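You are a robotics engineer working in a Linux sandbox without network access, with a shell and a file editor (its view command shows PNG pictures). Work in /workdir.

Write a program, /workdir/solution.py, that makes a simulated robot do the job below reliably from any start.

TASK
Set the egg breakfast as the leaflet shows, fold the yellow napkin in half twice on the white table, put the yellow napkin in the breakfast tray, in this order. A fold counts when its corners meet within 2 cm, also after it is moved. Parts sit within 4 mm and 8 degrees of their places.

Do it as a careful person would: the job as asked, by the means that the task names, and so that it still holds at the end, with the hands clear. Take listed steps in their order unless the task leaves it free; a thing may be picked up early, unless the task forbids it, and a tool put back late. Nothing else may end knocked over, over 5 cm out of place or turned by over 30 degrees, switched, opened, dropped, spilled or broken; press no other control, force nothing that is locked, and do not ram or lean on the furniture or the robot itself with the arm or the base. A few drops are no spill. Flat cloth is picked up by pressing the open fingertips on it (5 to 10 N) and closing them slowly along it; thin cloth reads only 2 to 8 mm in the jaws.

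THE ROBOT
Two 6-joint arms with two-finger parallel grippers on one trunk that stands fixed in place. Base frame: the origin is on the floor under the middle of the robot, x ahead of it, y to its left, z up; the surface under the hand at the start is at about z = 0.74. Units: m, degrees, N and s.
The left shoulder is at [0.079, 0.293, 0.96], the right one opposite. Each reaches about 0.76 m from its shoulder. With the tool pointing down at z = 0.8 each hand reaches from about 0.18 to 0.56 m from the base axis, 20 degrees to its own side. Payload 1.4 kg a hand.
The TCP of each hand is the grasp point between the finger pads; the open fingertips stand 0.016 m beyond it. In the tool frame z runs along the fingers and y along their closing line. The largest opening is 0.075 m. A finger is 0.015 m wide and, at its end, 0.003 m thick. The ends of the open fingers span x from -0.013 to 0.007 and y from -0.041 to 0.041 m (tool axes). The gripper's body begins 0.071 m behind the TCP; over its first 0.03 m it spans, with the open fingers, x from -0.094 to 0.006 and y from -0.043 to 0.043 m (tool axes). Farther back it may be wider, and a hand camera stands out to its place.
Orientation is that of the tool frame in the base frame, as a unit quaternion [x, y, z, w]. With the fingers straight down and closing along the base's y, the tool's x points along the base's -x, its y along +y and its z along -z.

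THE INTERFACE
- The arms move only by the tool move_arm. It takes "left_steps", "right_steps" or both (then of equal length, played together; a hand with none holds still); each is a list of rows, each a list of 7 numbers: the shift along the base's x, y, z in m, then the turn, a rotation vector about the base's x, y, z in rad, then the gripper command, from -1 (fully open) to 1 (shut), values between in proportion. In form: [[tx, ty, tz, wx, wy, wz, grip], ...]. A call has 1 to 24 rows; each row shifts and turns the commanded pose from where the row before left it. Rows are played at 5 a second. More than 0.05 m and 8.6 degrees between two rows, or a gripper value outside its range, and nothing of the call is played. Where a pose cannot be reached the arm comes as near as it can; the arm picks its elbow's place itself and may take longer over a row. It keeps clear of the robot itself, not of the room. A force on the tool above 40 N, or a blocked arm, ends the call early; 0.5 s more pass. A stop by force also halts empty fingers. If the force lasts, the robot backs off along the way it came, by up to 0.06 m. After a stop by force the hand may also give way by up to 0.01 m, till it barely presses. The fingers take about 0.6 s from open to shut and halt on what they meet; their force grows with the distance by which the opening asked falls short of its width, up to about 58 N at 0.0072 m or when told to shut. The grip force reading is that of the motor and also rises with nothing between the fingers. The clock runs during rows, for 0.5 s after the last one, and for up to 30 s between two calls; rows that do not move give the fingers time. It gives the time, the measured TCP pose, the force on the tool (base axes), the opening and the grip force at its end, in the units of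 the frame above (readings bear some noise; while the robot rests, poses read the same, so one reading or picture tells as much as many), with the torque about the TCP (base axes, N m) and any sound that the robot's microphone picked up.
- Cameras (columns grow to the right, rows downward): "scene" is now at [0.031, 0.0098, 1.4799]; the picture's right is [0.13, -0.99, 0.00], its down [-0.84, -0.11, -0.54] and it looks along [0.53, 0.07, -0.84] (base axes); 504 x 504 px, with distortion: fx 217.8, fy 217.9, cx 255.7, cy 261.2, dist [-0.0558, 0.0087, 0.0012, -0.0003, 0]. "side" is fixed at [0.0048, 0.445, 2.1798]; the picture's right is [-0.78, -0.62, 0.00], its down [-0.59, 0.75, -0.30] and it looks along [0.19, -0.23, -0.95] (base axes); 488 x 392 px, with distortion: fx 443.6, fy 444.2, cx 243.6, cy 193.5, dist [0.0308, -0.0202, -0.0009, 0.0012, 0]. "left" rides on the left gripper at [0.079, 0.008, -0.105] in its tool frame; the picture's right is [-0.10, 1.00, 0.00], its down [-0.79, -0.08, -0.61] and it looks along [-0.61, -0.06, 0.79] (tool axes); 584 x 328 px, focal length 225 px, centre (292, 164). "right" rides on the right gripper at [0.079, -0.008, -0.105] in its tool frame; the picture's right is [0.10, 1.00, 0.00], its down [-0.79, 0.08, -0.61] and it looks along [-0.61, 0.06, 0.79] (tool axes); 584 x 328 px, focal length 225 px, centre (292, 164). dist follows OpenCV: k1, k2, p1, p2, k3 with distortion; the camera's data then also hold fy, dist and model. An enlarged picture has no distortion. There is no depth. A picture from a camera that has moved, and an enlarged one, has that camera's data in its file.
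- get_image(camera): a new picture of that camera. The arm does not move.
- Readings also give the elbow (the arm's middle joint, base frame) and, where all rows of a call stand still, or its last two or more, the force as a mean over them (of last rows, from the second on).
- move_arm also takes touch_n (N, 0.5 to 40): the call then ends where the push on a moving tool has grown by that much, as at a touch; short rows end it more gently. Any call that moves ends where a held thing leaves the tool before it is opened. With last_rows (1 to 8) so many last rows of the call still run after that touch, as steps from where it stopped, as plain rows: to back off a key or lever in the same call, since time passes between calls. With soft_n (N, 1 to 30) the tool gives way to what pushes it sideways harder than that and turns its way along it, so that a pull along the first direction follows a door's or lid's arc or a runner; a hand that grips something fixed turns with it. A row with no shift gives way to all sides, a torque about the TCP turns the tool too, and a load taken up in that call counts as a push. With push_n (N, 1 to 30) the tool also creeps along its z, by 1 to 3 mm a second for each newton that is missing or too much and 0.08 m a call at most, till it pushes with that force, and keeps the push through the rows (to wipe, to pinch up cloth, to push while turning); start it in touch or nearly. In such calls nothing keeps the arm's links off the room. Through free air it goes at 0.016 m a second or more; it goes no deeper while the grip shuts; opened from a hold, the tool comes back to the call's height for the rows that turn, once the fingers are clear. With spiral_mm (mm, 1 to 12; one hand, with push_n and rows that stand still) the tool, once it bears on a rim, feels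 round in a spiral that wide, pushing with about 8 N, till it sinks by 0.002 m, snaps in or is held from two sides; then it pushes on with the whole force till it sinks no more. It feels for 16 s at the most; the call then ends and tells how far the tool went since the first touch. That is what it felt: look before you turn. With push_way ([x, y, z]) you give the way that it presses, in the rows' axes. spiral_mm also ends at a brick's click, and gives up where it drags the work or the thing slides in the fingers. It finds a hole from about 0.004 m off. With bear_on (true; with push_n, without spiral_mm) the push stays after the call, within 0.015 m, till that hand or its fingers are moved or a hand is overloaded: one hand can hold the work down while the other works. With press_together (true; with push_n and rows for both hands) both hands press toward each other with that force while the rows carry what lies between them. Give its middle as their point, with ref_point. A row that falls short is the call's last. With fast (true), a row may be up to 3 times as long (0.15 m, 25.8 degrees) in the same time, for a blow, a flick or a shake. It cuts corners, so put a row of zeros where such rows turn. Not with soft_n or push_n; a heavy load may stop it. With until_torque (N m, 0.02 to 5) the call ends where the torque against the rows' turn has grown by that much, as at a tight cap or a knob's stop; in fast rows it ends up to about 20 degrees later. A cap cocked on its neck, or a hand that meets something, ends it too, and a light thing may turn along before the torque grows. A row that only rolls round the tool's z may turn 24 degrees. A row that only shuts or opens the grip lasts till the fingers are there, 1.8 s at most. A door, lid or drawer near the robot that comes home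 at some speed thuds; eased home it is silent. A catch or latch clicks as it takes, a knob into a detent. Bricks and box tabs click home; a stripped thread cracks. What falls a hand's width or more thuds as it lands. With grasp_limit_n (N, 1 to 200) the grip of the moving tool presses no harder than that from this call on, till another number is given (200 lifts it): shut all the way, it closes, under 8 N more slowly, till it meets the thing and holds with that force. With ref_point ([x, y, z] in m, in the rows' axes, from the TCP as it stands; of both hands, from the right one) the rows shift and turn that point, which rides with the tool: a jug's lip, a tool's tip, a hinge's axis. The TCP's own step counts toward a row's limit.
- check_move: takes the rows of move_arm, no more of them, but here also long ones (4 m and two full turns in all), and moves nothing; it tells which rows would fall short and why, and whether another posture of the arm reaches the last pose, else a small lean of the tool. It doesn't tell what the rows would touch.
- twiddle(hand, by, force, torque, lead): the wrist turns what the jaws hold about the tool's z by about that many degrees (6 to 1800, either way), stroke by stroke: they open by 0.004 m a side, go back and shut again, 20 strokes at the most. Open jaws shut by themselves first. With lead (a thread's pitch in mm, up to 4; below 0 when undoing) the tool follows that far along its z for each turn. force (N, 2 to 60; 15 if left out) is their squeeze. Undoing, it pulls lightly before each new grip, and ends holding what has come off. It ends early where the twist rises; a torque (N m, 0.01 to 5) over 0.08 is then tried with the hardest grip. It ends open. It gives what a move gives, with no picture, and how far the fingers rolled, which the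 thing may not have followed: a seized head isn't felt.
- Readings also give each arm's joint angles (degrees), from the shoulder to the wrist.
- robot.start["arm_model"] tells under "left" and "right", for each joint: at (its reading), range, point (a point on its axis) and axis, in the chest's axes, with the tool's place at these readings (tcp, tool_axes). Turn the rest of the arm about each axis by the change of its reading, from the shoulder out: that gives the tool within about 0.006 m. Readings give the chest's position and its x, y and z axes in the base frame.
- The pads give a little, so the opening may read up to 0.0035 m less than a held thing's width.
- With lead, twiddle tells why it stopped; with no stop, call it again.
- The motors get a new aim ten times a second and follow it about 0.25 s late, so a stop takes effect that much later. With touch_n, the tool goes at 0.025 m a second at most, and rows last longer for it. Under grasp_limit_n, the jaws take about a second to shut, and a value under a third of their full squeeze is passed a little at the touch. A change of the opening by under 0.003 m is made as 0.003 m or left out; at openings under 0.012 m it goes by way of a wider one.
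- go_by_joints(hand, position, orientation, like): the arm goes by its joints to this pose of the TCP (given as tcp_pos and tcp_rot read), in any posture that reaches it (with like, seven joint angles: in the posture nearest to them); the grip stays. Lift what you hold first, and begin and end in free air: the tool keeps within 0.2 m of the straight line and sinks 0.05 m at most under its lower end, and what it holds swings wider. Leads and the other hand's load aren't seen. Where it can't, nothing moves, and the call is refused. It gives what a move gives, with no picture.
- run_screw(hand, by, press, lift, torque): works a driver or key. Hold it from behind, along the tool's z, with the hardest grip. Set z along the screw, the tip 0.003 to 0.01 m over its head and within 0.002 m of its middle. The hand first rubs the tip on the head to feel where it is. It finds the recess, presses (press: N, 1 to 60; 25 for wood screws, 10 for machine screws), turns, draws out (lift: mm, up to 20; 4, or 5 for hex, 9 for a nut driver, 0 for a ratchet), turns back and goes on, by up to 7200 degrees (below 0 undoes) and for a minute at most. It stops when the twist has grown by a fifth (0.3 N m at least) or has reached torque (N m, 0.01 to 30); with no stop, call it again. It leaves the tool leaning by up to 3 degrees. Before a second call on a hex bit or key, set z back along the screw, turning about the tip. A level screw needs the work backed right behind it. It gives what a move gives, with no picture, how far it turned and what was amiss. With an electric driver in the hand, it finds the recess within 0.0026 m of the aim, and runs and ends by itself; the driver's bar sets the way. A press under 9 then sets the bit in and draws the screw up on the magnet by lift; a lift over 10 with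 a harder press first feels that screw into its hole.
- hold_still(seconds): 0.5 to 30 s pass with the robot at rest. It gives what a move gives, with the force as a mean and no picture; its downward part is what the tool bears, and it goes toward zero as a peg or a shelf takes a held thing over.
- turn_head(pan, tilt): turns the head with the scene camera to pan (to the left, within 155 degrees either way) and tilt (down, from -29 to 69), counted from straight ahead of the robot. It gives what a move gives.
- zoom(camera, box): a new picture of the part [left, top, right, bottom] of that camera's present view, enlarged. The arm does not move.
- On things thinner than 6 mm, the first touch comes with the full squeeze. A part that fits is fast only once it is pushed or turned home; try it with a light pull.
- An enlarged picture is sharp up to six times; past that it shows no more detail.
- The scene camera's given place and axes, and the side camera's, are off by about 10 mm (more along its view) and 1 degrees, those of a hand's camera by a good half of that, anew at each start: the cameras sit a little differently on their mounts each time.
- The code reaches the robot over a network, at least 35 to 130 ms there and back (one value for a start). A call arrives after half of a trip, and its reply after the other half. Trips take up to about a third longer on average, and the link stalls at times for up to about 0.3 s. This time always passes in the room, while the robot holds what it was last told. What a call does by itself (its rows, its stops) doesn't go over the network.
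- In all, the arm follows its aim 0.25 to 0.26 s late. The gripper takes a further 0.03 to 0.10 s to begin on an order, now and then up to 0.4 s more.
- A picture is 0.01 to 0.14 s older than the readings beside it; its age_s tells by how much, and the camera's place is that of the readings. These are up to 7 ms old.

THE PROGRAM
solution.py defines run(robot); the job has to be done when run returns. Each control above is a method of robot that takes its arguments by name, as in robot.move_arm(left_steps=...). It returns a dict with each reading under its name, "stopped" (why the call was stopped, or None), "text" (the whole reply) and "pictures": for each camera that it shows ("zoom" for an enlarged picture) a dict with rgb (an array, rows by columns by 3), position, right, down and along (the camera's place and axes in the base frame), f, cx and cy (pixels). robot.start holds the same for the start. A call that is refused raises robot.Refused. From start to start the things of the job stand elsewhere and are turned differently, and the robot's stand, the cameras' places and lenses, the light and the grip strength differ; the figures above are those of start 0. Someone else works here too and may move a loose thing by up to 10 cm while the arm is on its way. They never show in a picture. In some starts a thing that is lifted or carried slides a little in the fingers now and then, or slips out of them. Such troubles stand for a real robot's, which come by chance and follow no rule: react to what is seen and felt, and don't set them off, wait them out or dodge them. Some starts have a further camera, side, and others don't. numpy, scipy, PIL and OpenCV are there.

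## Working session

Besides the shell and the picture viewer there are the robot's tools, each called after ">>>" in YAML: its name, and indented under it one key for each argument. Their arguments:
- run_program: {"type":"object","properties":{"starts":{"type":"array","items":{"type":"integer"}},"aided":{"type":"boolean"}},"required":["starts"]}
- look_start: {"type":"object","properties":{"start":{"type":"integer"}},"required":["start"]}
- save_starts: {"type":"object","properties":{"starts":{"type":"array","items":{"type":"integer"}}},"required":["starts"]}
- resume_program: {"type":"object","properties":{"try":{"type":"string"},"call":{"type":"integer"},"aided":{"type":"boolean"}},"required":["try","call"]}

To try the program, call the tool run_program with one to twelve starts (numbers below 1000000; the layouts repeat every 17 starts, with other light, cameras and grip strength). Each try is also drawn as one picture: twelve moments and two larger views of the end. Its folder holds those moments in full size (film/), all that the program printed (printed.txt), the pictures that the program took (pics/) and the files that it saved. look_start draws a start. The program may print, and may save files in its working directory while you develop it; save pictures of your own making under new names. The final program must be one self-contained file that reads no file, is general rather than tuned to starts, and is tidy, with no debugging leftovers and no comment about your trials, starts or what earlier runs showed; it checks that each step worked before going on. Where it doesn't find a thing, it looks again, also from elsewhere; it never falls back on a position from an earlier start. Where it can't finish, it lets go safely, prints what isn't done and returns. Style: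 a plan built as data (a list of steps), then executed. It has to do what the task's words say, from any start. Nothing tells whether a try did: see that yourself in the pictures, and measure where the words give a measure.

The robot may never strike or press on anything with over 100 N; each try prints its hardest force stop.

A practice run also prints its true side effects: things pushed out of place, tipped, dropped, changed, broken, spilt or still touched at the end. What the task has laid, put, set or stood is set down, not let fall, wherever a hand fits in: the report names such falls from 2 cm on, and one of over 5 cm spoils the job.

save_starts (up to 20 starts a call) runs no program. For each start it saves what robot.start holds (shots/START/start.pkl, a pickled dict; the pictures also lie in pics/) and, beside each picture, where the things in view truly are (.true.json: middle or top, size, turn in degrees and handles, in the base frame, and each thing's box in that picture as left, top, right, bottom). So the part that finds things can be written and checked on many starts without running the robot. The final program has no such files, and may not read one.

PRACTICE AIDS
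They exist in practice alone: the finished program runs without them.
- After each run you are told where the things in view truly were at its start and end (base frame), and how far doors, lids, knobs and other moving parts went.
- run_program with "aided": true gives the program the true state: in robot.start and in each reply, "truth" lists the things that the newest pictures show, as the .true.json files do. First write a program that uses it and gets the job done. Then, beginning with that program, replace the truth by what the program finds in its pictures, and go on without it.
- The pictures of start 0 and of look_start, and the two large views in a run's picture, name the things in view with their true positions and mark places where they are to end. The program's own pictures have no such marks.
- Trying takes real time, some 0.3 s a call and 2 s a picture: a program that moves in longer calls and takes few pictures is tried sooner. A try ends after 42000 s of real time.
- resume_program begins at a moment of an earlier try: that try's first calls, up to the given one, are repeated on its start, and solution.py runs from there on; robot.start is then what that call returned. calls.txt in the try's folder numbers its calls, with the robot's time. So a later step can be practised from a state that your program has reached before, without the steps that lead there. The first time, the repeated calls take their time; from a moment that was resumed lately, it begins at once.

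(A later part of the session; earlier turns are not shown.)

```bash
cd /workdir && ls && wc -l src/*.py && cat build.sh
```

```text
build.sh
lab
mont.py
old
pics
runs
shots
solution.py
src
start0
tmp
tmp2
    35 src/dev.py
    25 src/e1.py
    21 src/e10.py
    51 src/e11.py
    38 src/e12.py
    17 src/e13.py
    18 src/e14.py
    19 src/e15.py
    14 src/e16.py
    22 src/e17.py
    53 src/e18.py
    66 src/e19.py
    22 src/e2.py
    68 src/e20.py
    26 src/e21.py
    22 src/e22.py
    15 src/e23.py
     3 src/e24.py
    19 src/e25.py
    11 src/e26.py
    26 src/e27.py
    27 src/e28.py
    25 src/e29.py
    31 src/e3.py
     3 src/e30.py
    30 src/e31.py
    40 src/e32.py
    23 src/e4.py
    23 src/e5.py
    22 src/e6.py
    22 src/e7.py
    52 src/e8.py
    34 src/e9.py
    52 src/exp_base.py
    32 src/kin.py
    78 src/off.py
   145 src/p1_math.py
   267 src/p2_vision.py
   325 src/p3_shapes.py
   286 src/p4_robot.py
   133 src/p5_belief.py
    71 src/p6_find.py
   135 src/p7_cell.py
   532 src/p8_parts.py
   113 src/p9a_napkin_sight.py
   179 src/p9b_hands.py
   620 src/p9c_folder.py
    63 src/p9d_job.py
    78 src/vis0.py
   119 src/x_cloth.py
    88 src/x_cone.py
   106 src/x_f2.py
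    56 src/x_f3.py
   105 src/x_face.py
    30 src/x_flap.py
   130 src/x_fold.py
    70 src/x_parts.py
    83 src/x_spy.py
    24 src/x_tidy.py
   107 src/x_two.py
  4950 total
#!/bin/bash
cd /workdir
if [ -z "$1" ]; then cat src/p[0-9]*.py > solution.py; else cat src/p[0-9]*.py src/dev.py "$@" > solution.py; fi
python3 - <<'P'
import ast,collections
t=ast.parse(open('solution.py').read()); n=collections.Counter()
for s in t.body:
    if isinstance(s,(ast.FunctionDef,ast.ClassDef)): n[s.name]+=1
    elif isinstance(s,ast.Assign):
        for x in s.targets:
            for y in ast.walk(x):
                if isinstance(y,ast.Name) and isinstance(y.ctx,ast.Store): n[y.id]+=1
print('duplicates:',[k for k,v in n.items() if v>1])
P
wc -l solution.py
```

```bash
cd /workdir && cat src/p9c_folder.py
```

```text
# ---------------------------------------------------------------- folding the napkin

def swerve(levers, paths):
    """How far the flat napkin turns as a fingertip draws it along each of some paths.

    Points are complex numbers, and the levers run from the napkin's middle to the fingertip.
    """
    turns, gyration = 0, 0.135
    for step in np.diff(paths, axis=0):
        turns = turns + (np.conj(levers * np.exp(1j * turns)) * step).imag / (gyration ** 2 + np.abs(levers) ** 2)
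    return turns


def complex_of(point):
    return point[0] + 1j * point[1]


class Bite:
    """How a corner is drawn over the table's left edge and gripped there (mm).

    These are the cloth's thickness, how far the corner juts out, and how far from the near hem the fingers take it.
    The drawing finger, which points that far below level (degrees), presses `ahead` of the near hem and `inward` along it.
    """

    def __init__(self, thickness, overhang, tail, ahead, inward, pitch=32, gain=1.0):
        self.thickness, self.overhang, self.tail = thickness * MM, overhang * MM, tail * MM
        self.ahead, self.inward, self.pitch, self.gain = ahead * MM, inward * MM, pitch, gain

    def spot(self, corner, along):
        return on_table(corner + self.ahead * np.cross(along, Z) - self.inward * along, self.thickness)


SHEET, STRIP, PACKET = Bite(2, 25, 21, 60, 52, gain=1.07), Bite(4, 26, 26, 55, 50), Bite(8, 34, 12, 48, 48, pitch=40)


class Folder:
    """Folds the napkin and lays it in the tray.

    Cloth is taken by its faces: the left hand grips what has been drawn over the table's left edge, and the right hand
    grips the hem that the left hand has raised.  Corners are counted anticlockwise from the far right one.
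    """
    SAIL = unit([0.145, 0.11, 0.275])

    def __init__(self, cell):
        self.cell, self.body, self.belief, self.hands = cell, cell.body, cell.belief, Hands(cell)
        self.left, self.right = self.body.arms
        self.width, self.length, self.yaw = 0.0, 0.0, 90 * DEG

    # ---- seeing

    def outline(self, arm=None, height=MM, around=None):
        """The napkin as a hand or, with no arm, the head sees it; the head looks to the left of the tray by default."""
        if arm:
            return Outline(self.belief.look(arm, around), self.cell.whites[arm.side], height)
        y = self.belief.tray[1, 3]
        picture = self.belief.look(None, box(0.18, 0.75, y + 0.08, y + 0.62) if around is None else around)
        for arm in self.body.arms:
            for centre, radius in zip(*arm.spheres(arm.pose, arm.gap)):
                picture.block(np.tile(centre, (3, 1)), radius * picture.scale(centre))
        return Outline(picture, self.cell.whites['scene'], height)

    def survey(self, height=MM, yaw=0.0):
        """The napkin's outline and corners, seen with the arms out of the way, and with the head turned if need be."""
        self.cell.park(*self.body.arms)
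        for pan in (None, 25, 0):
            if pan is not None:
                self.body.turn_head(pan, 57)
            with suppress(Trouble):
                outline = self.outline(None, height, None if pan is None else box(0.18, 0.8, -0.3, 0.65))
                return outline, outline.square(yaw)
        raise Trouble('the napkin is not to be seen')

    def measure(self):
        """The corners of the flat napkin, of which the tray may hide the first."""
        corners = self.survey()[1]
        corners[0] = corners[1] + corners[3] - corners[2]
        width, length = map(norm, sides(corners))
        if abs(norm(corners[2] - corners[0]) - norm(corners[3] - corners[1])) > 0.06 or min(width, length) < 0.3:
            raise Trouble('the napkin does not lie flat')
        self.width, self.length = max(self.width, width), max(self.length, length)
        return corners

    def strip(self):
        return self.folded(self.width, self.length / 2, 2 * MM)

    def packet(self):
        return self.folded(self.width / 2, self.length / 2, 3 * MM, self.yaw)

    def folded(self, width, length, height, yaw=0.0):
        """The corners of the napkin, which should have been folded to about this size."""
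        corners = self.survey(height, yaw)[1]
        if np.abs(np.linalg.norm(sides(corners), axis=1) - [width, length]).max() > 0.045:
            raise Trouble('the fold has not come out square')
        return corners

    def corner(self, arm, near, ways, reach, height=2 * MM):
        """A corner on the table as a hand or the head sees it, or where it is expected if it is hidden."""
        with suppress(Trouble):
            return on_table(self.outline(arm, height).corner(near, ways, reach))
        return near

    def jutting(self, near, along, bite):
        """The corner by the table's edge as if it didn't droop, seen from the left hand straight above the edge."""
        arm, edge = self.left, self.cell.left
        above = on_table(near) + np.array([36 - 90 * max(along[0], 0), -14, 57]) * MM
        self.cell.travel({arm: self.hands.posture(arm, above, slanted(-47, 40), (15, 25, 10))}, {arm: 0})
        outline = self.outline(arm, bite.thickness / 2)
        (x, y), close = outline.points[:, :2].T, outline.around(near, 0.07)
        hem = outline.outermost(close & (np.abs(y - min(edge, near[1]) + 13 * MM) < 9 * MM), np.cross(Z, along))
        tip = outline.outermost(close & (np.abs(x - hem[0] - 0.02) < 0.02), Y)
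        return on_table(hem + along * (tip[1] + 0.08 * max(tip[1] - edge, 0) - hem[1]) / along[1])

    def holds(self, arm):
        return 0.3 * MM < arm.gap < 14 * MM

    def insist(self, *arms):
        if not all(map(self.holds, arms)):
            raise Trouble('the napkin has slipped out')

    # ---- moving it over the table

    def free(self):
        """Draws the napkin out from under the tray if that stands on it, while the right hand lifts the tray's rim."""
        for _ in range(3):
            corners = self.measure()
            hem = corners[0] + np.linspace(0, 1, 30)[:, None] * (corners[3] - corners[0])
            gap = (np.abs(apply(inv(self.belief.tray), hem)[:, :2]) - TRAY.HALF).max(1).min()
            if gap > 3 * MM:
                return
            rim, spot = self.lift_rim(), on_table(corners.mean(0) + 0.11 * Y, SHEET.thickness)
            try:
                self.haul([spot, spot + (18 * MM - gap) * Y])
            finally:
                self.lower_rim(rim)
            self.cell.find_tray()
        raise Trouble('the tray stands on the napkin')

    def lift_rim(self):
        """Tips the tray a little by its left wall.  Returns the tool's pose for setting it down."""
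        arm, tray, opening = self.right, self.belief.tray, 35 * MM
        out = tray[:3, 0] * np.sign(tray[1, 0])
        ahead = np.cross(out, Z)
        rim = tray[:3, 3] + (TRAY.HALF[0] - TRAY.WALL / 2) * out - 0.01 * ahead + 11 * MM * Z
        T = self.hands.posture(arm, rim, pointing(heading(ahead), 20 * DEG), (5, 40, 2), [0.06 * Z], opening=opening, room=2 * MM)
        self.cell.travel({arm: shifted(T, 0.06 * Z)}, {arm: opening})
        self.body.move({arm: arm.line(shifted(T, 0.025 * Z), 0.07)}, rest=1)
        self.body.settle({arm: arm.target}, MM, 2)
        self.body.move({arm: arm.line(T, 0.05)}, rest=1)
        self.body.grip(arm, 0, 4)
        self.body.grip(arm, 0, 2)
        if abs(arm.gap - TRAY.WALL) < 6 * MM:
            tipped = nudge(np.r_[0, 0, 0, 3.6 * DEG * ahead], tray[:3, 3] - TRAY.HALF[0] * out) @ T
            self.body.move({arm: arm.line(tipped, 0.04)}, rest=2, free=False, pushes=[2 * Z])
        return T

    def lower_rim(self, T):
        arm = self.right
        self.body.move({arm: arm.line(T, 0.04)}, rest=1, free=False)
        self.body.grip(arm, 35 * MM, 3)
        self.body.move({arm: arm.line(shifted(T, 0.06 * Z), 0.07)}, free=False)
        self.cell.park(*self.body.arms)

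    def haul(self, points):
        wish = pointing(heading(points[len(points) // 2] - self.left.base))
        self.hands.drag(self.left, points, wish, (25, 15, 60), 7)

    @property
    def nearest(self):
        """How near to the robot the left hand can grip at the table's edge."""
        return 0.345 if self.cell.left < 0.388 else 0.325

    @property
    def tray_side(self):
        """How far to the left the tray reaches."""
        return apply(self.belief.tray, TRAY.HALF[0] * np.array([X, -X]))[:, 1].max()

    def bring(self):
        """Draws the flat napkin to where both hands can take its near hem.  Returns its corners."""
        for attempt in range(4):
            corners = self.measure()
            spot = complex_of(SHEET.spot(corners[2], unit(sides(corners)[0])))
            path = spot + np.linspace(0, 1j, 12) * (self.cell.left + SHEET.overhang - corners[2, 1]) / SHEET.gain
            later = path[-1] + (complex_of(corners.T) - spot) * np.exp(1j * swerve(spot - complex_of(corners.mean(0)), path))
            misses = [(self.nearest - later[2].real) / (6 * MM), (0.316 - later[3].real) / (6 * MM), (later[2].real - 0.38) / 0.02,
                      abs(np.angle(later[1] - later[2]) + 3 * DEG) / (7 * DEG)]
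            course = self.course(corners)
            if max(misses) < 1 + 0.8 * attempt or norm(course[-1] - course[0]) < 8 * MM:
                return corners
            self.haul(course)
        raise Trouble('the napkin cannot be brought within reach')

    def course(self, corners):
        """The fingertip's way that brings the flat napkin beside the table's edge, and turns it square as it trails."""
        corner, left, far = map(complex_of, (corners[2], *sides(corners)))
        u, v, bulge = (grid.ravel() for grid in np.meshgrid(*[np.linspace(0.1, 0.9, 12)] * 2, np.linspace(-0.16, 0.16, 5)))
        spots, levers = corner - u * left + v * far, (0.5 - u) * left + (v - 0.5) * far
        goal = np.clip(corner.real, self.nearest, 0.36) + 1j * (self.cell.left - 0.02)
        shares, turns = np.linspace(0, 1, 25)[:, None], 4 * DEG - np.angle(far)
        for _ in range(2):
            ways = goal + (spots - corner) * np.exp(1j * turns) - spots
            paths = spots + shares * ways * (1 + 4j * bulge * (1 - shares))
            turns = swerve(levers, paths)
        lacks = [np.abs(turns + np.angle(far) - 4 * DEG) / (4 * DEG), np.abs(bulge) / 0.12,
                 (paths.imag.max(0) - self.cell.left + 0.023) / 0.002, (max(self.cell.near + 0.03, 0.265) - paths.real.min(0)) / 0.005,
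                 (0.07 - (np.conj(levers) * ways).real / np.abs(ways)) / 0.05,
                 (np.abs(paths - complex_of(self.left.base)).max(0) - 0.5) / 0.04]
        best = paths[::4, (np.maximum(lacks, 0) ** 2).sum(0).argmin()]
        return [np.array([point.real, point.imag, TABLE + SHEET.thickness]) for point in best]

    # ---- taking it at the table's edge

    def by_edge(self, x):
        """Gives the open left hand's pose at the table's edge, for a height of the lower fingertip and a share of the way out."""
        point, out = np.array([x, self.cell.left + 9 * MM, TABLE + 6 * MM]), np.array([-0.03, 0.05, 0])
        R = self.hands.posture(self.left, point, slanted(-47, 27), (15, 25, 10), [out - 0.015 * Z, out + 0.06 * Z], opening=OPEN)[:3, :3]
        return lambda height, share=0.0: opened(held_at(on_table(point + share * out, height), R, END), OPEN)

    def reach_under(self, at, height):
        """Brings the open left hand down beside the table, and near to its edge."""
        arm = self.left
        self.cell.travel({arm: at(0.03, 1)}, {arm: OPEN})
        self.body.move(through({arm: [arm.target, at(height, 1), at(height, 0.4)]}, 0.08), rest=1)
        self.body.settle({arm: arm.target}, 2 * MM, 1)

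    def find_edges(self):
        """Sees where the table ends beside the napkin, and has the left hand feel exactly where that is."""
        outline, corners = self.survey()
        start, white = on_table(corners[2] + 0.02 * X - 0.02 * Y), self.cell.whites['scene']
        self.cell.left = table_edge(outline.picture, white, start, Y, 0.35 * X)
        self.cell.near = -table_edge(outline.picture, white, start, -X, -0.35 * Y)
        self.cell.backdrop.pose[0, 3] = max(self.cell.backdrop.pose[0, 3], corners[:, 0].max() + 0.02)
        arm, at = self.left, self.by_edge(self.nearest + 0.035)
        self.reach_under(at, -0.02)
        spot = self.hands.touch(arm, at(-0.02), Y, self.cell.left, 3, 8 * MM)
        felt = apply(arm.pose, spot)[1]
        self.cell.left = np.clip(self.cell.left, felt - 15 * MM, felt + 5 * MM)
        self.belief.feel(arm, spot, Y, self.cell.left)
        self.body.move(through({arm: [arm.pose, at(-0.02, 1), at(0.03, 1)]}, 0.08), free=False)

    def present(self, corner, along, bite):
        """Draws the cloth until a corner juts over the table's edge, and returns where that corner is.

        The near hem runs `along` to the corner.
        """
        for attempt in range(5):
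            lack = self.cell.left + bite.overhang - corner[1]
            if abs(lack) > (4 + attempt) * MM:
                spot = bite.spot(corner, along)
                points = [spot, spot + lack / bite.gain * Y]
                corner = corner + bite.gain * self.hands.drag(self.left, points, slanted(-48, bite.pitch), (15, 25, 10), 4.5)
            elif attempt:
                return corner
            corner = self.jutting(corner, along, bite)
        raise Trouble("the napkin cannot be drawn over the table's edge")

    def grip(self, corner, bite):
        """Raises the lower finger under the jutting cloth, and shuts the upper one on it.  Tells whether that holds it."""
        arm, at, low = self.left, self.by_edge(corner[0] + bite.tail), -bite.overhang - 8 * MM
        self.reach_under(at, low)
        for gap in np.array([5, 10, 15]) * MM:
            under = against(at(low), OPEN, Y, self.cell.left + gap)
            up = shifted(under, (6 * MM - low) * Z)
            self.body.move({arm: arm.line(under, 0.05) + [under] + arm.line(up, 0.05, under)}, rest=1, free=False)
            if up[2, 3] - arm.pose[2, 3] < 14 * MM:
                openings, shut = np.linspace(OPEN, 0, 7), opened(shifted(up, 2 * MM * Z), -OPEN)
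                self.body.move({arm: [opened(shut, opening) for opening in openings[1:]]}, {arm: openings}, rest=3, free=False)
                if self.holds(arm):
                    return True
                break
        self.body.grip(arm, 0.05, 2)
        self.hands.draw({arm: [0.03 * Y, 0.045 * Y + 0.08 * Z]})
        return False

    def take(self, find, bite):
        """Takes the cloth with the left hand by the third of the corners that `find` gives.  Returns where they all lay then."""
        for _ in range(3):
            corners = on_table(find())
            with suppress(Trouble):
                corner = self.present(corners[2], unit(corners[2] - corners[3]), bite)
                if self.grip(corner, bite):
                    return corners + corner - corners[2]
        raise Trouble('the napkin cannot be gripped')

    # ---- the first fold
< truncated lines 287-358 >
...lf.insist(arm)
            other = sight(0.04)
            self.hands.glide([key(0.02, 0.074, 0.95)], 0.07, rest=1)
            other = sight(0.035)
            self.hands.glide([key(0.006, 0.04, 1)], 0.06, rest=1)
            before, other = other, sight(0.03)
            if norm(other - before) < 7 * MM:
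                break
            other = other + (other - before) / 2
            way = [key(0.025, 0.08, 0.95), key(0.05, 0.13, 0.8)]
        self.hands.glide([key(0.001, 0.026, 1), key(0, 0.016, 1)], 0.04, rest=1)
        room = np.clip((other[1] - self.tray_side - 0.01) / 0.04, 0, 1)
        out = unit(-room * along - (1 - 0.65 * room) * ahead)
        self.body.play({arm: [arm.aim] * 3}, {arm: [12 * MM]})
        self.hands.draw({arm: [0.01 * out + 0.004 * Z, 0.046 * out + 0.008 * Z, 0.052 * out + 0.06 * Z]})
        Corner(self, self.packet()[2], unit(ahead + along)).tidy()

    # ---- into the tray

    def turn_packet(self):
        """Turns the packet until its loose corners point over the table's edge.  Returns its corners, those third."""
        goal = -20 * DEG
        for attempt in range(4):
            corners = self.packet()
            lack = goal - heading(corners[0] - corners[2]) - 45 * DEG
            if abs(lack) < (15 + 5 * attempt) * DEG:
                return corners
            middle, lever = on_table(corners.mean(0), PACKET.thickness), unit(corners[2] - corners[0])
            self.hands.wheel(self.left, middle + 0.055 * lever, middle - 0.082 * lever, lack)
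            self.yaw = goal
        raise Trouble('the folded napkin cannot be turned')

    def put_in_tray(self):
        """Lifts the packet by its four loose corners, and lays it on the tray's bed from the opposite corner on."""
        corners, arm, tray = self.take(self.turn_packet, PACKET), self.left, self.belief.tray
        start, way, diagonal = fingertips(arm.target), unit(corners[0] - corners[2]), np.hypot(self.width, self.length) / 2
        hang, skew = diagonal - (start - corners[2]) @ way, wrap(heading(arm.target[:3, 2]) - heading(way)) / DEG
        across = level(wrap(4 * heading(tray[:3, 0])) / 4 - 45 * DEG)
        far = apply(tray, TRAY.BED) + (diagonal / 2 + 0.004) * across

        def key(point, way, pitch=45):
            return {arm: (point, rot(heading(way) * Z) @ rot(pitch * DEG * Y) @ slanted(skew, 0), (40, 12, 15))}

        def over(back, height, pitch=45):
            return key(far - back * across + height * Z, across, pitch)

        self.hands.glide([key(start + out * way + up * Z, way, pitch) for out, up, pitch in
                          ((0.005, 0.04, 32), (0.04, 0.125, 42), (0.1, hang + 0.005, 45), (0.12, hang + 0.05, 45))], 0.09, rest=2)
        self.insist(arm)
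        back = next((back for back in np.arange(0.004, 0.07, 0.005) if arm.margin(held_at(
            far - back * across + (hang + 0.03) * Z, slanted(heading(far - arm.base) / DEG, 12), END)) > 6 * DEG), 0.07)
        halfway = on_table((start + 0.12 * way + far - back * across) / 2, hang + 0.055)
        self.hands.glide([key(halfway, way + across), over(back, hang + 0.03)], 0.12, rest=3)
        self.hands.glide([over(back, hang - 0.005), over(max(back + 0.025, 0.042), hang - 0.035), over(0.102, hang - 0.095),
                          over(hang - 0.06, 0.07, 38), over(hang - 0.026, 0.04, 31), over(hang - 0.015, 0.026, 28)], 0.06, rest=1)
        self.insist(arm)
        self.body.move({arm: [opened(arm.target, opening * MM) for opening in (4, 8, 8)]}, {arm: [18 * MM]}, free=False)
        self.hands.draw({arm: [-0.012 * across + 0.006 * Z, -0.03 * across + 0.016 * Z, -0.04 * across + 0.07 * Z]})
        Corner(self, far - (diagonal - 0.012) * across, across, TRAY.FLOOR).tidy(11 * MM)

    def check_tray(self):
        """Looks whether the folded napkin lies within the tray's bed."""
        self.cell.park(*self.body.arms)
        tray = self.belief.tray
        outline = self.outline(None, 0.015, apply(tray, box(-0.17, 0.17, -0.22, 0.15, 0, 0.02)))
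        if np.abs(apply(inv(tray), outline.points) - TRAY.BED)[:, :2].max() > TRAY.HALF[0] + 0.015:
            raise Trouble('the napkin does not lie within the tray')

    def let_go(self):
        """Lowers what the hands still hold to the table, lets go of it and clears the hands away."""
        arms = [arm for arm in self.body.arms if arm.opening == 0 and self.holds(arm)]
        with suppress(Trouble):
            if arms:
                self.hands.draw({arm: [min(0, TABLE + 0.03 - fingertips(arm.target)[2]) * Z] for arm in arms})
                self.hands.open(arms, 0.03)
                self.hands.draw({arm: [0.06 * Z - 0.04 * arm.target[:3, 2]] for arm in arms})
        self.cell.park(*self.body.arms)


class Drape:
    """The first fold, from when both hands hold the near hem, each some way in from its corner.

    Places count from the middle of the lane's near end: `ahead` along it, and `left` across it.
    """

    def __init__(self, folder, insets, tail):
        self.folder, self.hands, self.insets = folder, folder.hands, insets
        self.arms = left, right = folder.body.arms
        self.tails = {left: tail + 10 * MM, right: 30 * MM}
        edge, tray = folder.cell.left, folder.tray_side
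        self.yaw, self.back = (4 * DEG, 0.068) if edge > 0.448 else (0.0, 0.088)
        self.ahead, self.left = level(self.yaw), level(self.yaw + np.pi / 2)
        middle = np.array([0.365, np.clip(tray + folder.width / 2 + 0.04, edge - 0.195, edge - 0.178), TABLE])
        self.lane = {arm: middle + arm.sign * folder.width / 2 * self.left for arm in self.arms}
        self.corners, self.drop = dict(self.lane), folder.length - 0.02
        self.hem = unit(fingertips(left.target) - fingertips(right.target))
        self.skew = np.arcsin(self.hem @ right.target[:3, 2]) / DEG + 4

    def key(self, ahead, height, pitches, landing=False):
        """The held corners that far ahead of the lower ones and above them, with the hands pitched down by so many degrees."""
        left, right = self.arms
        wishes = {left: (rot(pitches[0] * DEG * Y) @ slanted(-48, 27), (15, 20, 25)),
                  right: (rot(pitches[1] * DEG * Y) @ slanted(self.skew, 0), (45, 6, 20))}
        return {arm: (self.corners[arm] + (ahead + self.tails[arm]) * self.ahead
                      + (height + (0.03 - self.tails[arm]) / 2) * Z
                      - arm.sign * (self.insets[arm] - (1 + 3.5 * landing) * MM) * self.left, rot(self.yaw * Z) @ wish, leeway)
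                for arm, (wish, leeway) in wishes.items()}

    def top(self):
        return self.key(-self.back, self.drop + 0.02, (36, 25))

    def hang(self):
        """Lifts the napkin clear of the table, keeping the hem just slack."""
        (left, right), top = self.arms, self.top()
        starts, ends = (np.array(points) for points in ([fingertips(arm.target) for arm in self.arms], [top[arm][0] for arm in self.arms]))
        keys = []
        for share, up in ((0.12, 0.16), (0.35, 0.42), (0.6, 0.68), (0.82, 0.88)):
            hem = rot(share * between(self.hem, self.left)) @ self.hem
            middle = starts.mean(0) + [share * up, share, up] * (ends - starts).mean(0)
            half = ((1 - share) * norm(starts[0] - starts[1]) + share * norm(ends[0] - ends[1]) - 6 * MM) / 2
            ahead = unit(np.cross(hem, Z))
            frame = np.c_[ahead, hem, np.cross(ahead, hem)] @ rot((90 - 65 * share) * DEG * Y)
            keys.append({left: (middle + half * hem, blend(left.target, pose(rotation=top[left][1]), share)[:3, :3], top[left][2]),
                         right: (middle - half * hem, frame @ slanted(self.skew, 0), top[right][2])})
        self.hands.glide(keys + [top], 0.11, rest=3)
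        self.folder.insist(*self.arms)

    def see_inset(self, arm):
        """Sees how far the hanging napkin sticks out beside the fingers, on their camera's side."""
        with suppress(Trouble):
            x, y, _ = self.folder.outline(arm).in_tool(arm.pose, 12 * MM).T
            seen = x[(np.abs(y - 2 * MM) < 0.01) & (x < 0.1)].max(initial=0) - 6 * MM
            self.insets[arm] = np.clip(seen, self.insets[arm] - 0.012, self.insets[arm] + 0.012)

    def see_hem(self):
        """Sees where the lower corners have come to lie.  The right arm may hide its own."""
        left, right = self.arms
        with suppress(Trouble):
            outline = self.folder.outline(None, 2 * MM)
            self.corners[left] = on_table(outline.corner(self.corners[left], (-self.ahead, self.left), 0.11))
            self.corners[right] = on_table(outline.hem_end(self.corners[left], -self.folder.width * self.left, -self.ahead))
            seen = on_table(outline.corner(self.corners[right], (-self.ahead, -self.left), 0.04))
            if (seen - self.corners[right]) @ self.left < 0.016:
                self.corners[right] = seen

    def sight(self, reach):
        """Has each hand see the corner under it.  Tells whether both are there, with no pleat in the hem between them."""
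        before, (left, right) = dict(self.corners), self.arms
        for arm in self.arms:
            self.corners[arm] = self.folder.corner(arm, before[arm], (-self.ahead, arm.sign * self.left), reach, 3 * MM)
        return (all(self.corners[arm] is not before[arm] for arm in self.arms)
                and norm(self.corners[left] - self.corners[right]) > self.folder.width - 0.028)

    def lay_out(self):
        """Lays the free half on the table, and brings the held corners back over the free ones."""
        key, glide, drop = self.key, self.hands.glide, self.drop
        glide([key(0.015 - self.back, drop - 0.008, (36, 25)), key(0.02, drop - 0.026, (40, 25)),
               key(0.07, drop - 0.052, (40, 23)), key(0.11, drop - 0.082, (40, 20)), key(0.143, 0.22, (40, 18))], 0.08)
        self.see_hem()
        glide([key(self.folder.length / 2 - 0.022, 0.18, (40, 15))], 0.07)
        self.see_hem()
        glide([key(0.111, 0.164, (36, 15)), key(0.052, 0.114, (25, 22)), key(0.026, 0.07, (14, 28))], 0.07, rest=1)
        self.folder.insist(*self.arms)

    def take_up(self):
        """Lifts the napkin clear again, with its hem drawn tauter."""
        keys = [self.key(0.06, 0.125, (25, 22)), self.key(0.12, 0.18, (38, 17))]
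        self.corners, self.insets = dict(self.lane), {arm: inset - 2.5 * MM for arm, inset in self.insets.items()}
        keys += [self.key(0.1, self.drop - 0.06, (40, 20)), self.key(0.01, self.drop, (40, 25)), self.top()]
        self.hands.glide(keys, 0.12, rest=8)

    def fold(self):
        self.hang()
        self.see_inset(self.arms[1])
        self.lay_out()
        for _ in range(2):
            if self.sight(0.045):
                break
            self.take_up()
            self.lay_out()
        else:
            self.sight(0.07)
        self.hands.glide([self.key(0.014, 0.043, (4, 31), True)], 0.05, rest=1)
        self.sight(0.02)
        self.hands.glide([self.key(0.0045, 0.024, (0, 31), True), self.key(0, 0.015, (0, 31), True)], 0.04, rest=1)
        self.release()

    def release(self):
        """Draws the fingers out from the corners."""
        left, right = self.arms
        for arm, up in ((right, 0.011), (left, 0.008)):
            self.hands.open([arm], 18 * MM)
            out = -unit(flat(arm.target[:3, 2]))
            self.hands.draw({arm: [0.034 * out + up * Z, 0.048 * out + 2 * up * Z, 0.052 * out + 0.06 * Z]})


class Corner:
    """Loose corners of the folded napkin that lie on one another, on a floor at some height, and the hand that evens them."""
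    SPAN = 28 * MM

    def __init__(self, folder, tip, inward, floor=0.0):
        self.folder, self.hands, self.cell = folder, folder.hands, folder.cell
        self.tip, self.inward, self.floor = on_table(tip, floor), inward, floor
        self.arm, self.other = sorted(folder.body.arms, key=lambda arm: norm(arm.base - tip))

    def tidy(self, allowed=6 * MM):
        """Strokes the layers flat, and draws the top one on for as long as it falls short of the others by more than is allowed."""
        self.cell.park(self.other)
        with suppress(Trouble):
            self.smooth()
            for _ in range(4):
                shortfalls = self.shortfalls()
                hem = int(shortfalls[1][0] > shortfalls[0][0])
                if shortfalls[hem][0] < allowed:
                    break
                self.draw_on(hem, *shortfalls[hem])

    def look(self, reach=0.025):
        outline = self.folder.outline(self.arm, self.floor + 2 * MM)
        self.tip = outline.corner(self.tip, [rot(turn * DEG * Z) @ -self.inward for turn in (45, -45)], reach)
        return outline

    def shortfalls(self):
        return self.look().shortfalls(self.tip, self.inward)

    def hover(self, point, wish, leeway, opening=0.0):
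        """Brings the hand over a point, and returns its pose there on the floor."""
        arm, needs = self.arm, dict(opening=opening, room=4 * MM)
        T = self.hands.posture(arm, on_table(point, self.floor), wish, leeway, [0.06 * Z], **needs)
        if self.hands.crowding(arm, T, **needs) > 4 or norm(rotvec(wish.T @ T[:3, :3]) / np.radians(leeway)) > 2.5:
            raise Trouble("the napkin's corner is out of reach")
        self.cell.travel({arm: shifted(T, 0.06 * Z)}, {arm: opening})
        return T

    def smooth(self):
        """Strokes the layers flat, from within."""
        arm = self.arm
        T = self.hover(self.tip + 0.03 * self.inward, pointing(heading(self.tip - arm.base)), (12, 12, 60))
        self.look(0.045)
        T = held_at(self.tip + 0.016 * self.inward + MM * Z, T[:3, :3], END)
        self.folder.body.move(through({arm: [arm.target, shifted(T, 0.035 * self.inward + 0.03 * Z), shifted(T, 0.012 * Z)]}, 0.06), free=False)
        try:
            self.hands.touch(arm, T, Z, fingertips(T)[2], 3)
        finally:
            self.hands.rise(arm)

    def across(self, way):
        """The tool's rotation that points down and closes along a way."""
        return max((pointing(heading(side * np.cross(Z, way))) for side in (1, -1)), key=lambda R: R[:, 0] @ (self.arm.base - self.tip))

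    def draw_on(self, hem, lack, spot, way):
        """Draws the top layer towards a hem with one fingertip, while the other pins the layers that show there."""
        arm, opening = self.arm, min(lack, 0.02) + self.SPAN
        T = self.hover(spot + (opening / 2 + 4.5 * MM) * way, rot(3 * DEG * np.cross(way, Z)) @ self.across(way), (3, 8, 8), opening)
        again, seen, _ = self.shortfalls()[hem]
        if again > lack / 2:
            travel = min((lack + again) / 2, 0.018) + 3 * MM
            openings = np.linspace(opening, opening - travel, 1 + round(travel / 0.005))[1:]
            try:
                self.hands.press(arm, shifted(T, flat(seen - spot)), 6)
                self.folder.body.play({arm: [arm.aim] * (len(openings) + 3)}, {arm: openings})
            finally:
                self.hands.rise(arm)
```

```bash
cd /workdir && cat src/p9a*.py
```

```text
# ---------------------------------------------------------------- seeing the napkin and the table's edges

class Outline:
    """The napkin's silhouette in a picture, laid on the level plane at some height over the table.

    Its points are `open` where nothing borders on them that might hide more of the napkin.
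    """
    STRIPES = 26.7, 37.2  # mm from the hems

    def __init__(self, picture, white, height):
        mask = (is_yellow(picture.channels - white) & (picture.blocked == 0)).astype(np.uint8)
        mask = cv2.morphologyEx(mask, cv2.MORPH_OPEN, np.ones((2, 2)))
        mask = cv2.morphologyEx(mask, cv2.MORPH_CLOSE, np.ones((9, 9)))
        contours = cv2.findContours(mask, cv2.RETR_EXTERNAL, cv2.CHAIN_APPROX_NONE)[0]
        least = 150 + 0.05 * max(map(cv2.contourArea, contours), default=0)
        contours = [contour[:, 0] for contour in contours if cv2.contourArea(contour) > least]
        if not contours:
            raise Trouble('the napkin is not to be seen')
        self.picture, self.pixels = picture, np.vstack(contours) - 0.5
        self.points = picture.onto(self.pixels, TABLE + height)
        self.open = picture.shows(self.pixels[:, None] + 4 * np.array([[1, 0], [0, 1], [-1, 0], [0, -1]]), 0).all(1)

    def around(self, point, reach):
        return np.linalg.norm(self.points[:, :2] - point[:2], axis=1) < reach

    def outermost(self, among, way):
        """The point, among some, that lies farthest in a direction."""
        index = np.where(among, self.points @ way, -np.inf).argmax()
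        if not (among & self.open)[index]:
            raise Trouble("the napkin's hem is not to be seen")
        return self.points[index]

    def corner(self, near, ways, reach):
        """The corner that bounds all layers in two directions, within reach of where it is expected."""
        tip = self.outermost(self.around(near, reach), sum(ways))
        offsets = self.points[self.around(tip, 14 * MM)] - tip
        if (offsets @ sum(ways)).max() > 0:
            raise Trouble("the napkin's corner is not where it should be")
        return tip + sum((offsets @ way).max() * way for way in ways)

    def hem_end(self, corner, way, outward):
        """Where the hem ends that runs from a corner about that way, judged by as much of it as is seen."""
        points, along = [corner], unit(way)
        for share in np.arange(0.3, 1, 0.08):
            offsets = self.points - corner - share * way
            with suppress(Trouble):
                points.append(self.outermost((np.abs(offsets @ along) < 6 * MM) & (np.abs(offsets @ outward) < 0.06 * share + 0.01), outward))
        offsets = np.array(points[-5:]) - corner
        return corner + way + outward * (np.polyval(np.polyfit(offsets @ along, offsets @ outward, 1), norm(way)) if len(points) > 2 else 0)

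    def square(self, yaw=0.0):
        """The corners of a rectangular outline, anticlockwise from the one on the far right when facing about yaw."""
        (x, y), _, angle = cv2.minAreaRect(self.points[:, :2].astype(np.float32))
        yaw += wrap(4 * (angle * DEG - yaw)) / 4
        ways = [level(yaw + k * np.pi / 2) for k in range(-1, 4)]
        return np.array([self.corner(np.array([x, y]), pair, 1.0) for pair in zip(ways, ways[1:])])

    def top_corner(self, tip, inward):
        """The top layer's corner near a tip of the outline, and the ways along its hems, both told by its stripes."""
        steps, depth, fits = np.arange(-14, 93) * MM, np.minimum(*np.meshgrid(np.arange(60), np.arange(60))), []
        pattern = detail(sum(np.exp(-((depth - middle) / 2.5) ** 2) for middle in self.STRIPES))
        for turn in np.arange(-24, 25, 4):
            ways = np.array([rot((turn + side) * DEG * Z) @ inward for side in (45, -45)])
            points = lattice(tip + steps[:, None] * ways[0], steps[:, None] * ways[1]).reshape(len(steps), -1, 3)
            pixels = self.picture.project(points)
            pale = np.clip(detail(sample(self.picture.channels, pixels) @ [0, -1, 1]), -0.3, 0.3) * self.picture.shows(pixels)
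            scores = cv2.matchTemplate(pale[18:, 18:], pattern[18:, 18:], cv2.TM_CCORR_NORMED)
            fits.append((scores.max(), points[np.unravel_index(scores.argmax(), scores.shape)], ways))
        score, corner, ways = max(fits, key=first)
        if score < 0.55:
            raise Trouble("the napkin's stripes are not to be seen")
        return corner, ways

    def shortfalls(self, tip, inward):
        """For both hems at a corner: how far the top layer falls short of the rest, a spot on their edge, and the way in from it."""
        corner, ways = self.top_corner(tip, inward)
        offsets, found = self.points[self.open & self.around(tip, 0.05)] - corner, []
        for way, along in (ways, ways[::-1]):
            out, on = -offsets @ way, offsets @ along
            lack = (out - 0.15 * np.maximum(on, 0))[on < 0.025].max(initial=0)
            place = max(on[out > 0.6 * lack].min(initial=0.025), 0) + 7 * MM
            found.append((lack, corner + place * along - out[np.abs(on - place) < 3 * MM].max(initial=0) * way, way))
        return found

    def in_tool(self, T, depth):
        """The outline in the frame of a tool at T, laid on the plane that lies so far along the fingers."""
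        eye = apply(inv(T), self.picture.eye)
        rays = np.c_[(self.pixels - self.picture.centre) / self.picture.f, np.ones(len(self.pixels))]
        rays = rays @ (inv(T) @ self.picture.pose)[:3, :3].T
        return eye + rays * (depth - eye[2]) / rays[:, 2:]


def detail(image):
    image = image.astype(np.float32)
    return image - cv2.GaussianBlur(image, (0, 0), 4)


def sides(corners):
    """The ways along a rectangle's near hem to the left and along its left hem away from the robot, at full length."""
    return (corners[1] + corners[2] - corners[0] - corners[3]) / 2, (corners[0] + corners[1] - corners[2] - corners[3]) / 2


def table_edge(picture, white, start, way, along):
    """How far along `way` the white table ends, looking from the line that runs `along` from a point on it."""
    steps = np.arange(-0.02, 0.25, 0.5 * MM)
    points = lattice(start + np.linspace(0, 1, 80)[:, None] * along, steps[:, None] * way)
    pixels = picture.project(points).reshape(80, -1, 2)
    tint = cv2.GaussianBlur(sample(picture.channels, pixels) - white, (0, 0), 2)
    drop = (tint[:, :-8, 0] - tint[:, 8:, 0]) * picture.shows(pixels[:, 8:]) * (tint[:, :-8, 1] < 0.3) * (tint[:, 8:, 1] < 0.4)
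    drop = np.clip(drop, -0.4, 0.4).mean(0)
    begin = np.argmax(drop >= min(0.12, drop.max()))
    return float(start @ way + steps[4 + begin + drop[begin:begin + 16].argmax()])
```

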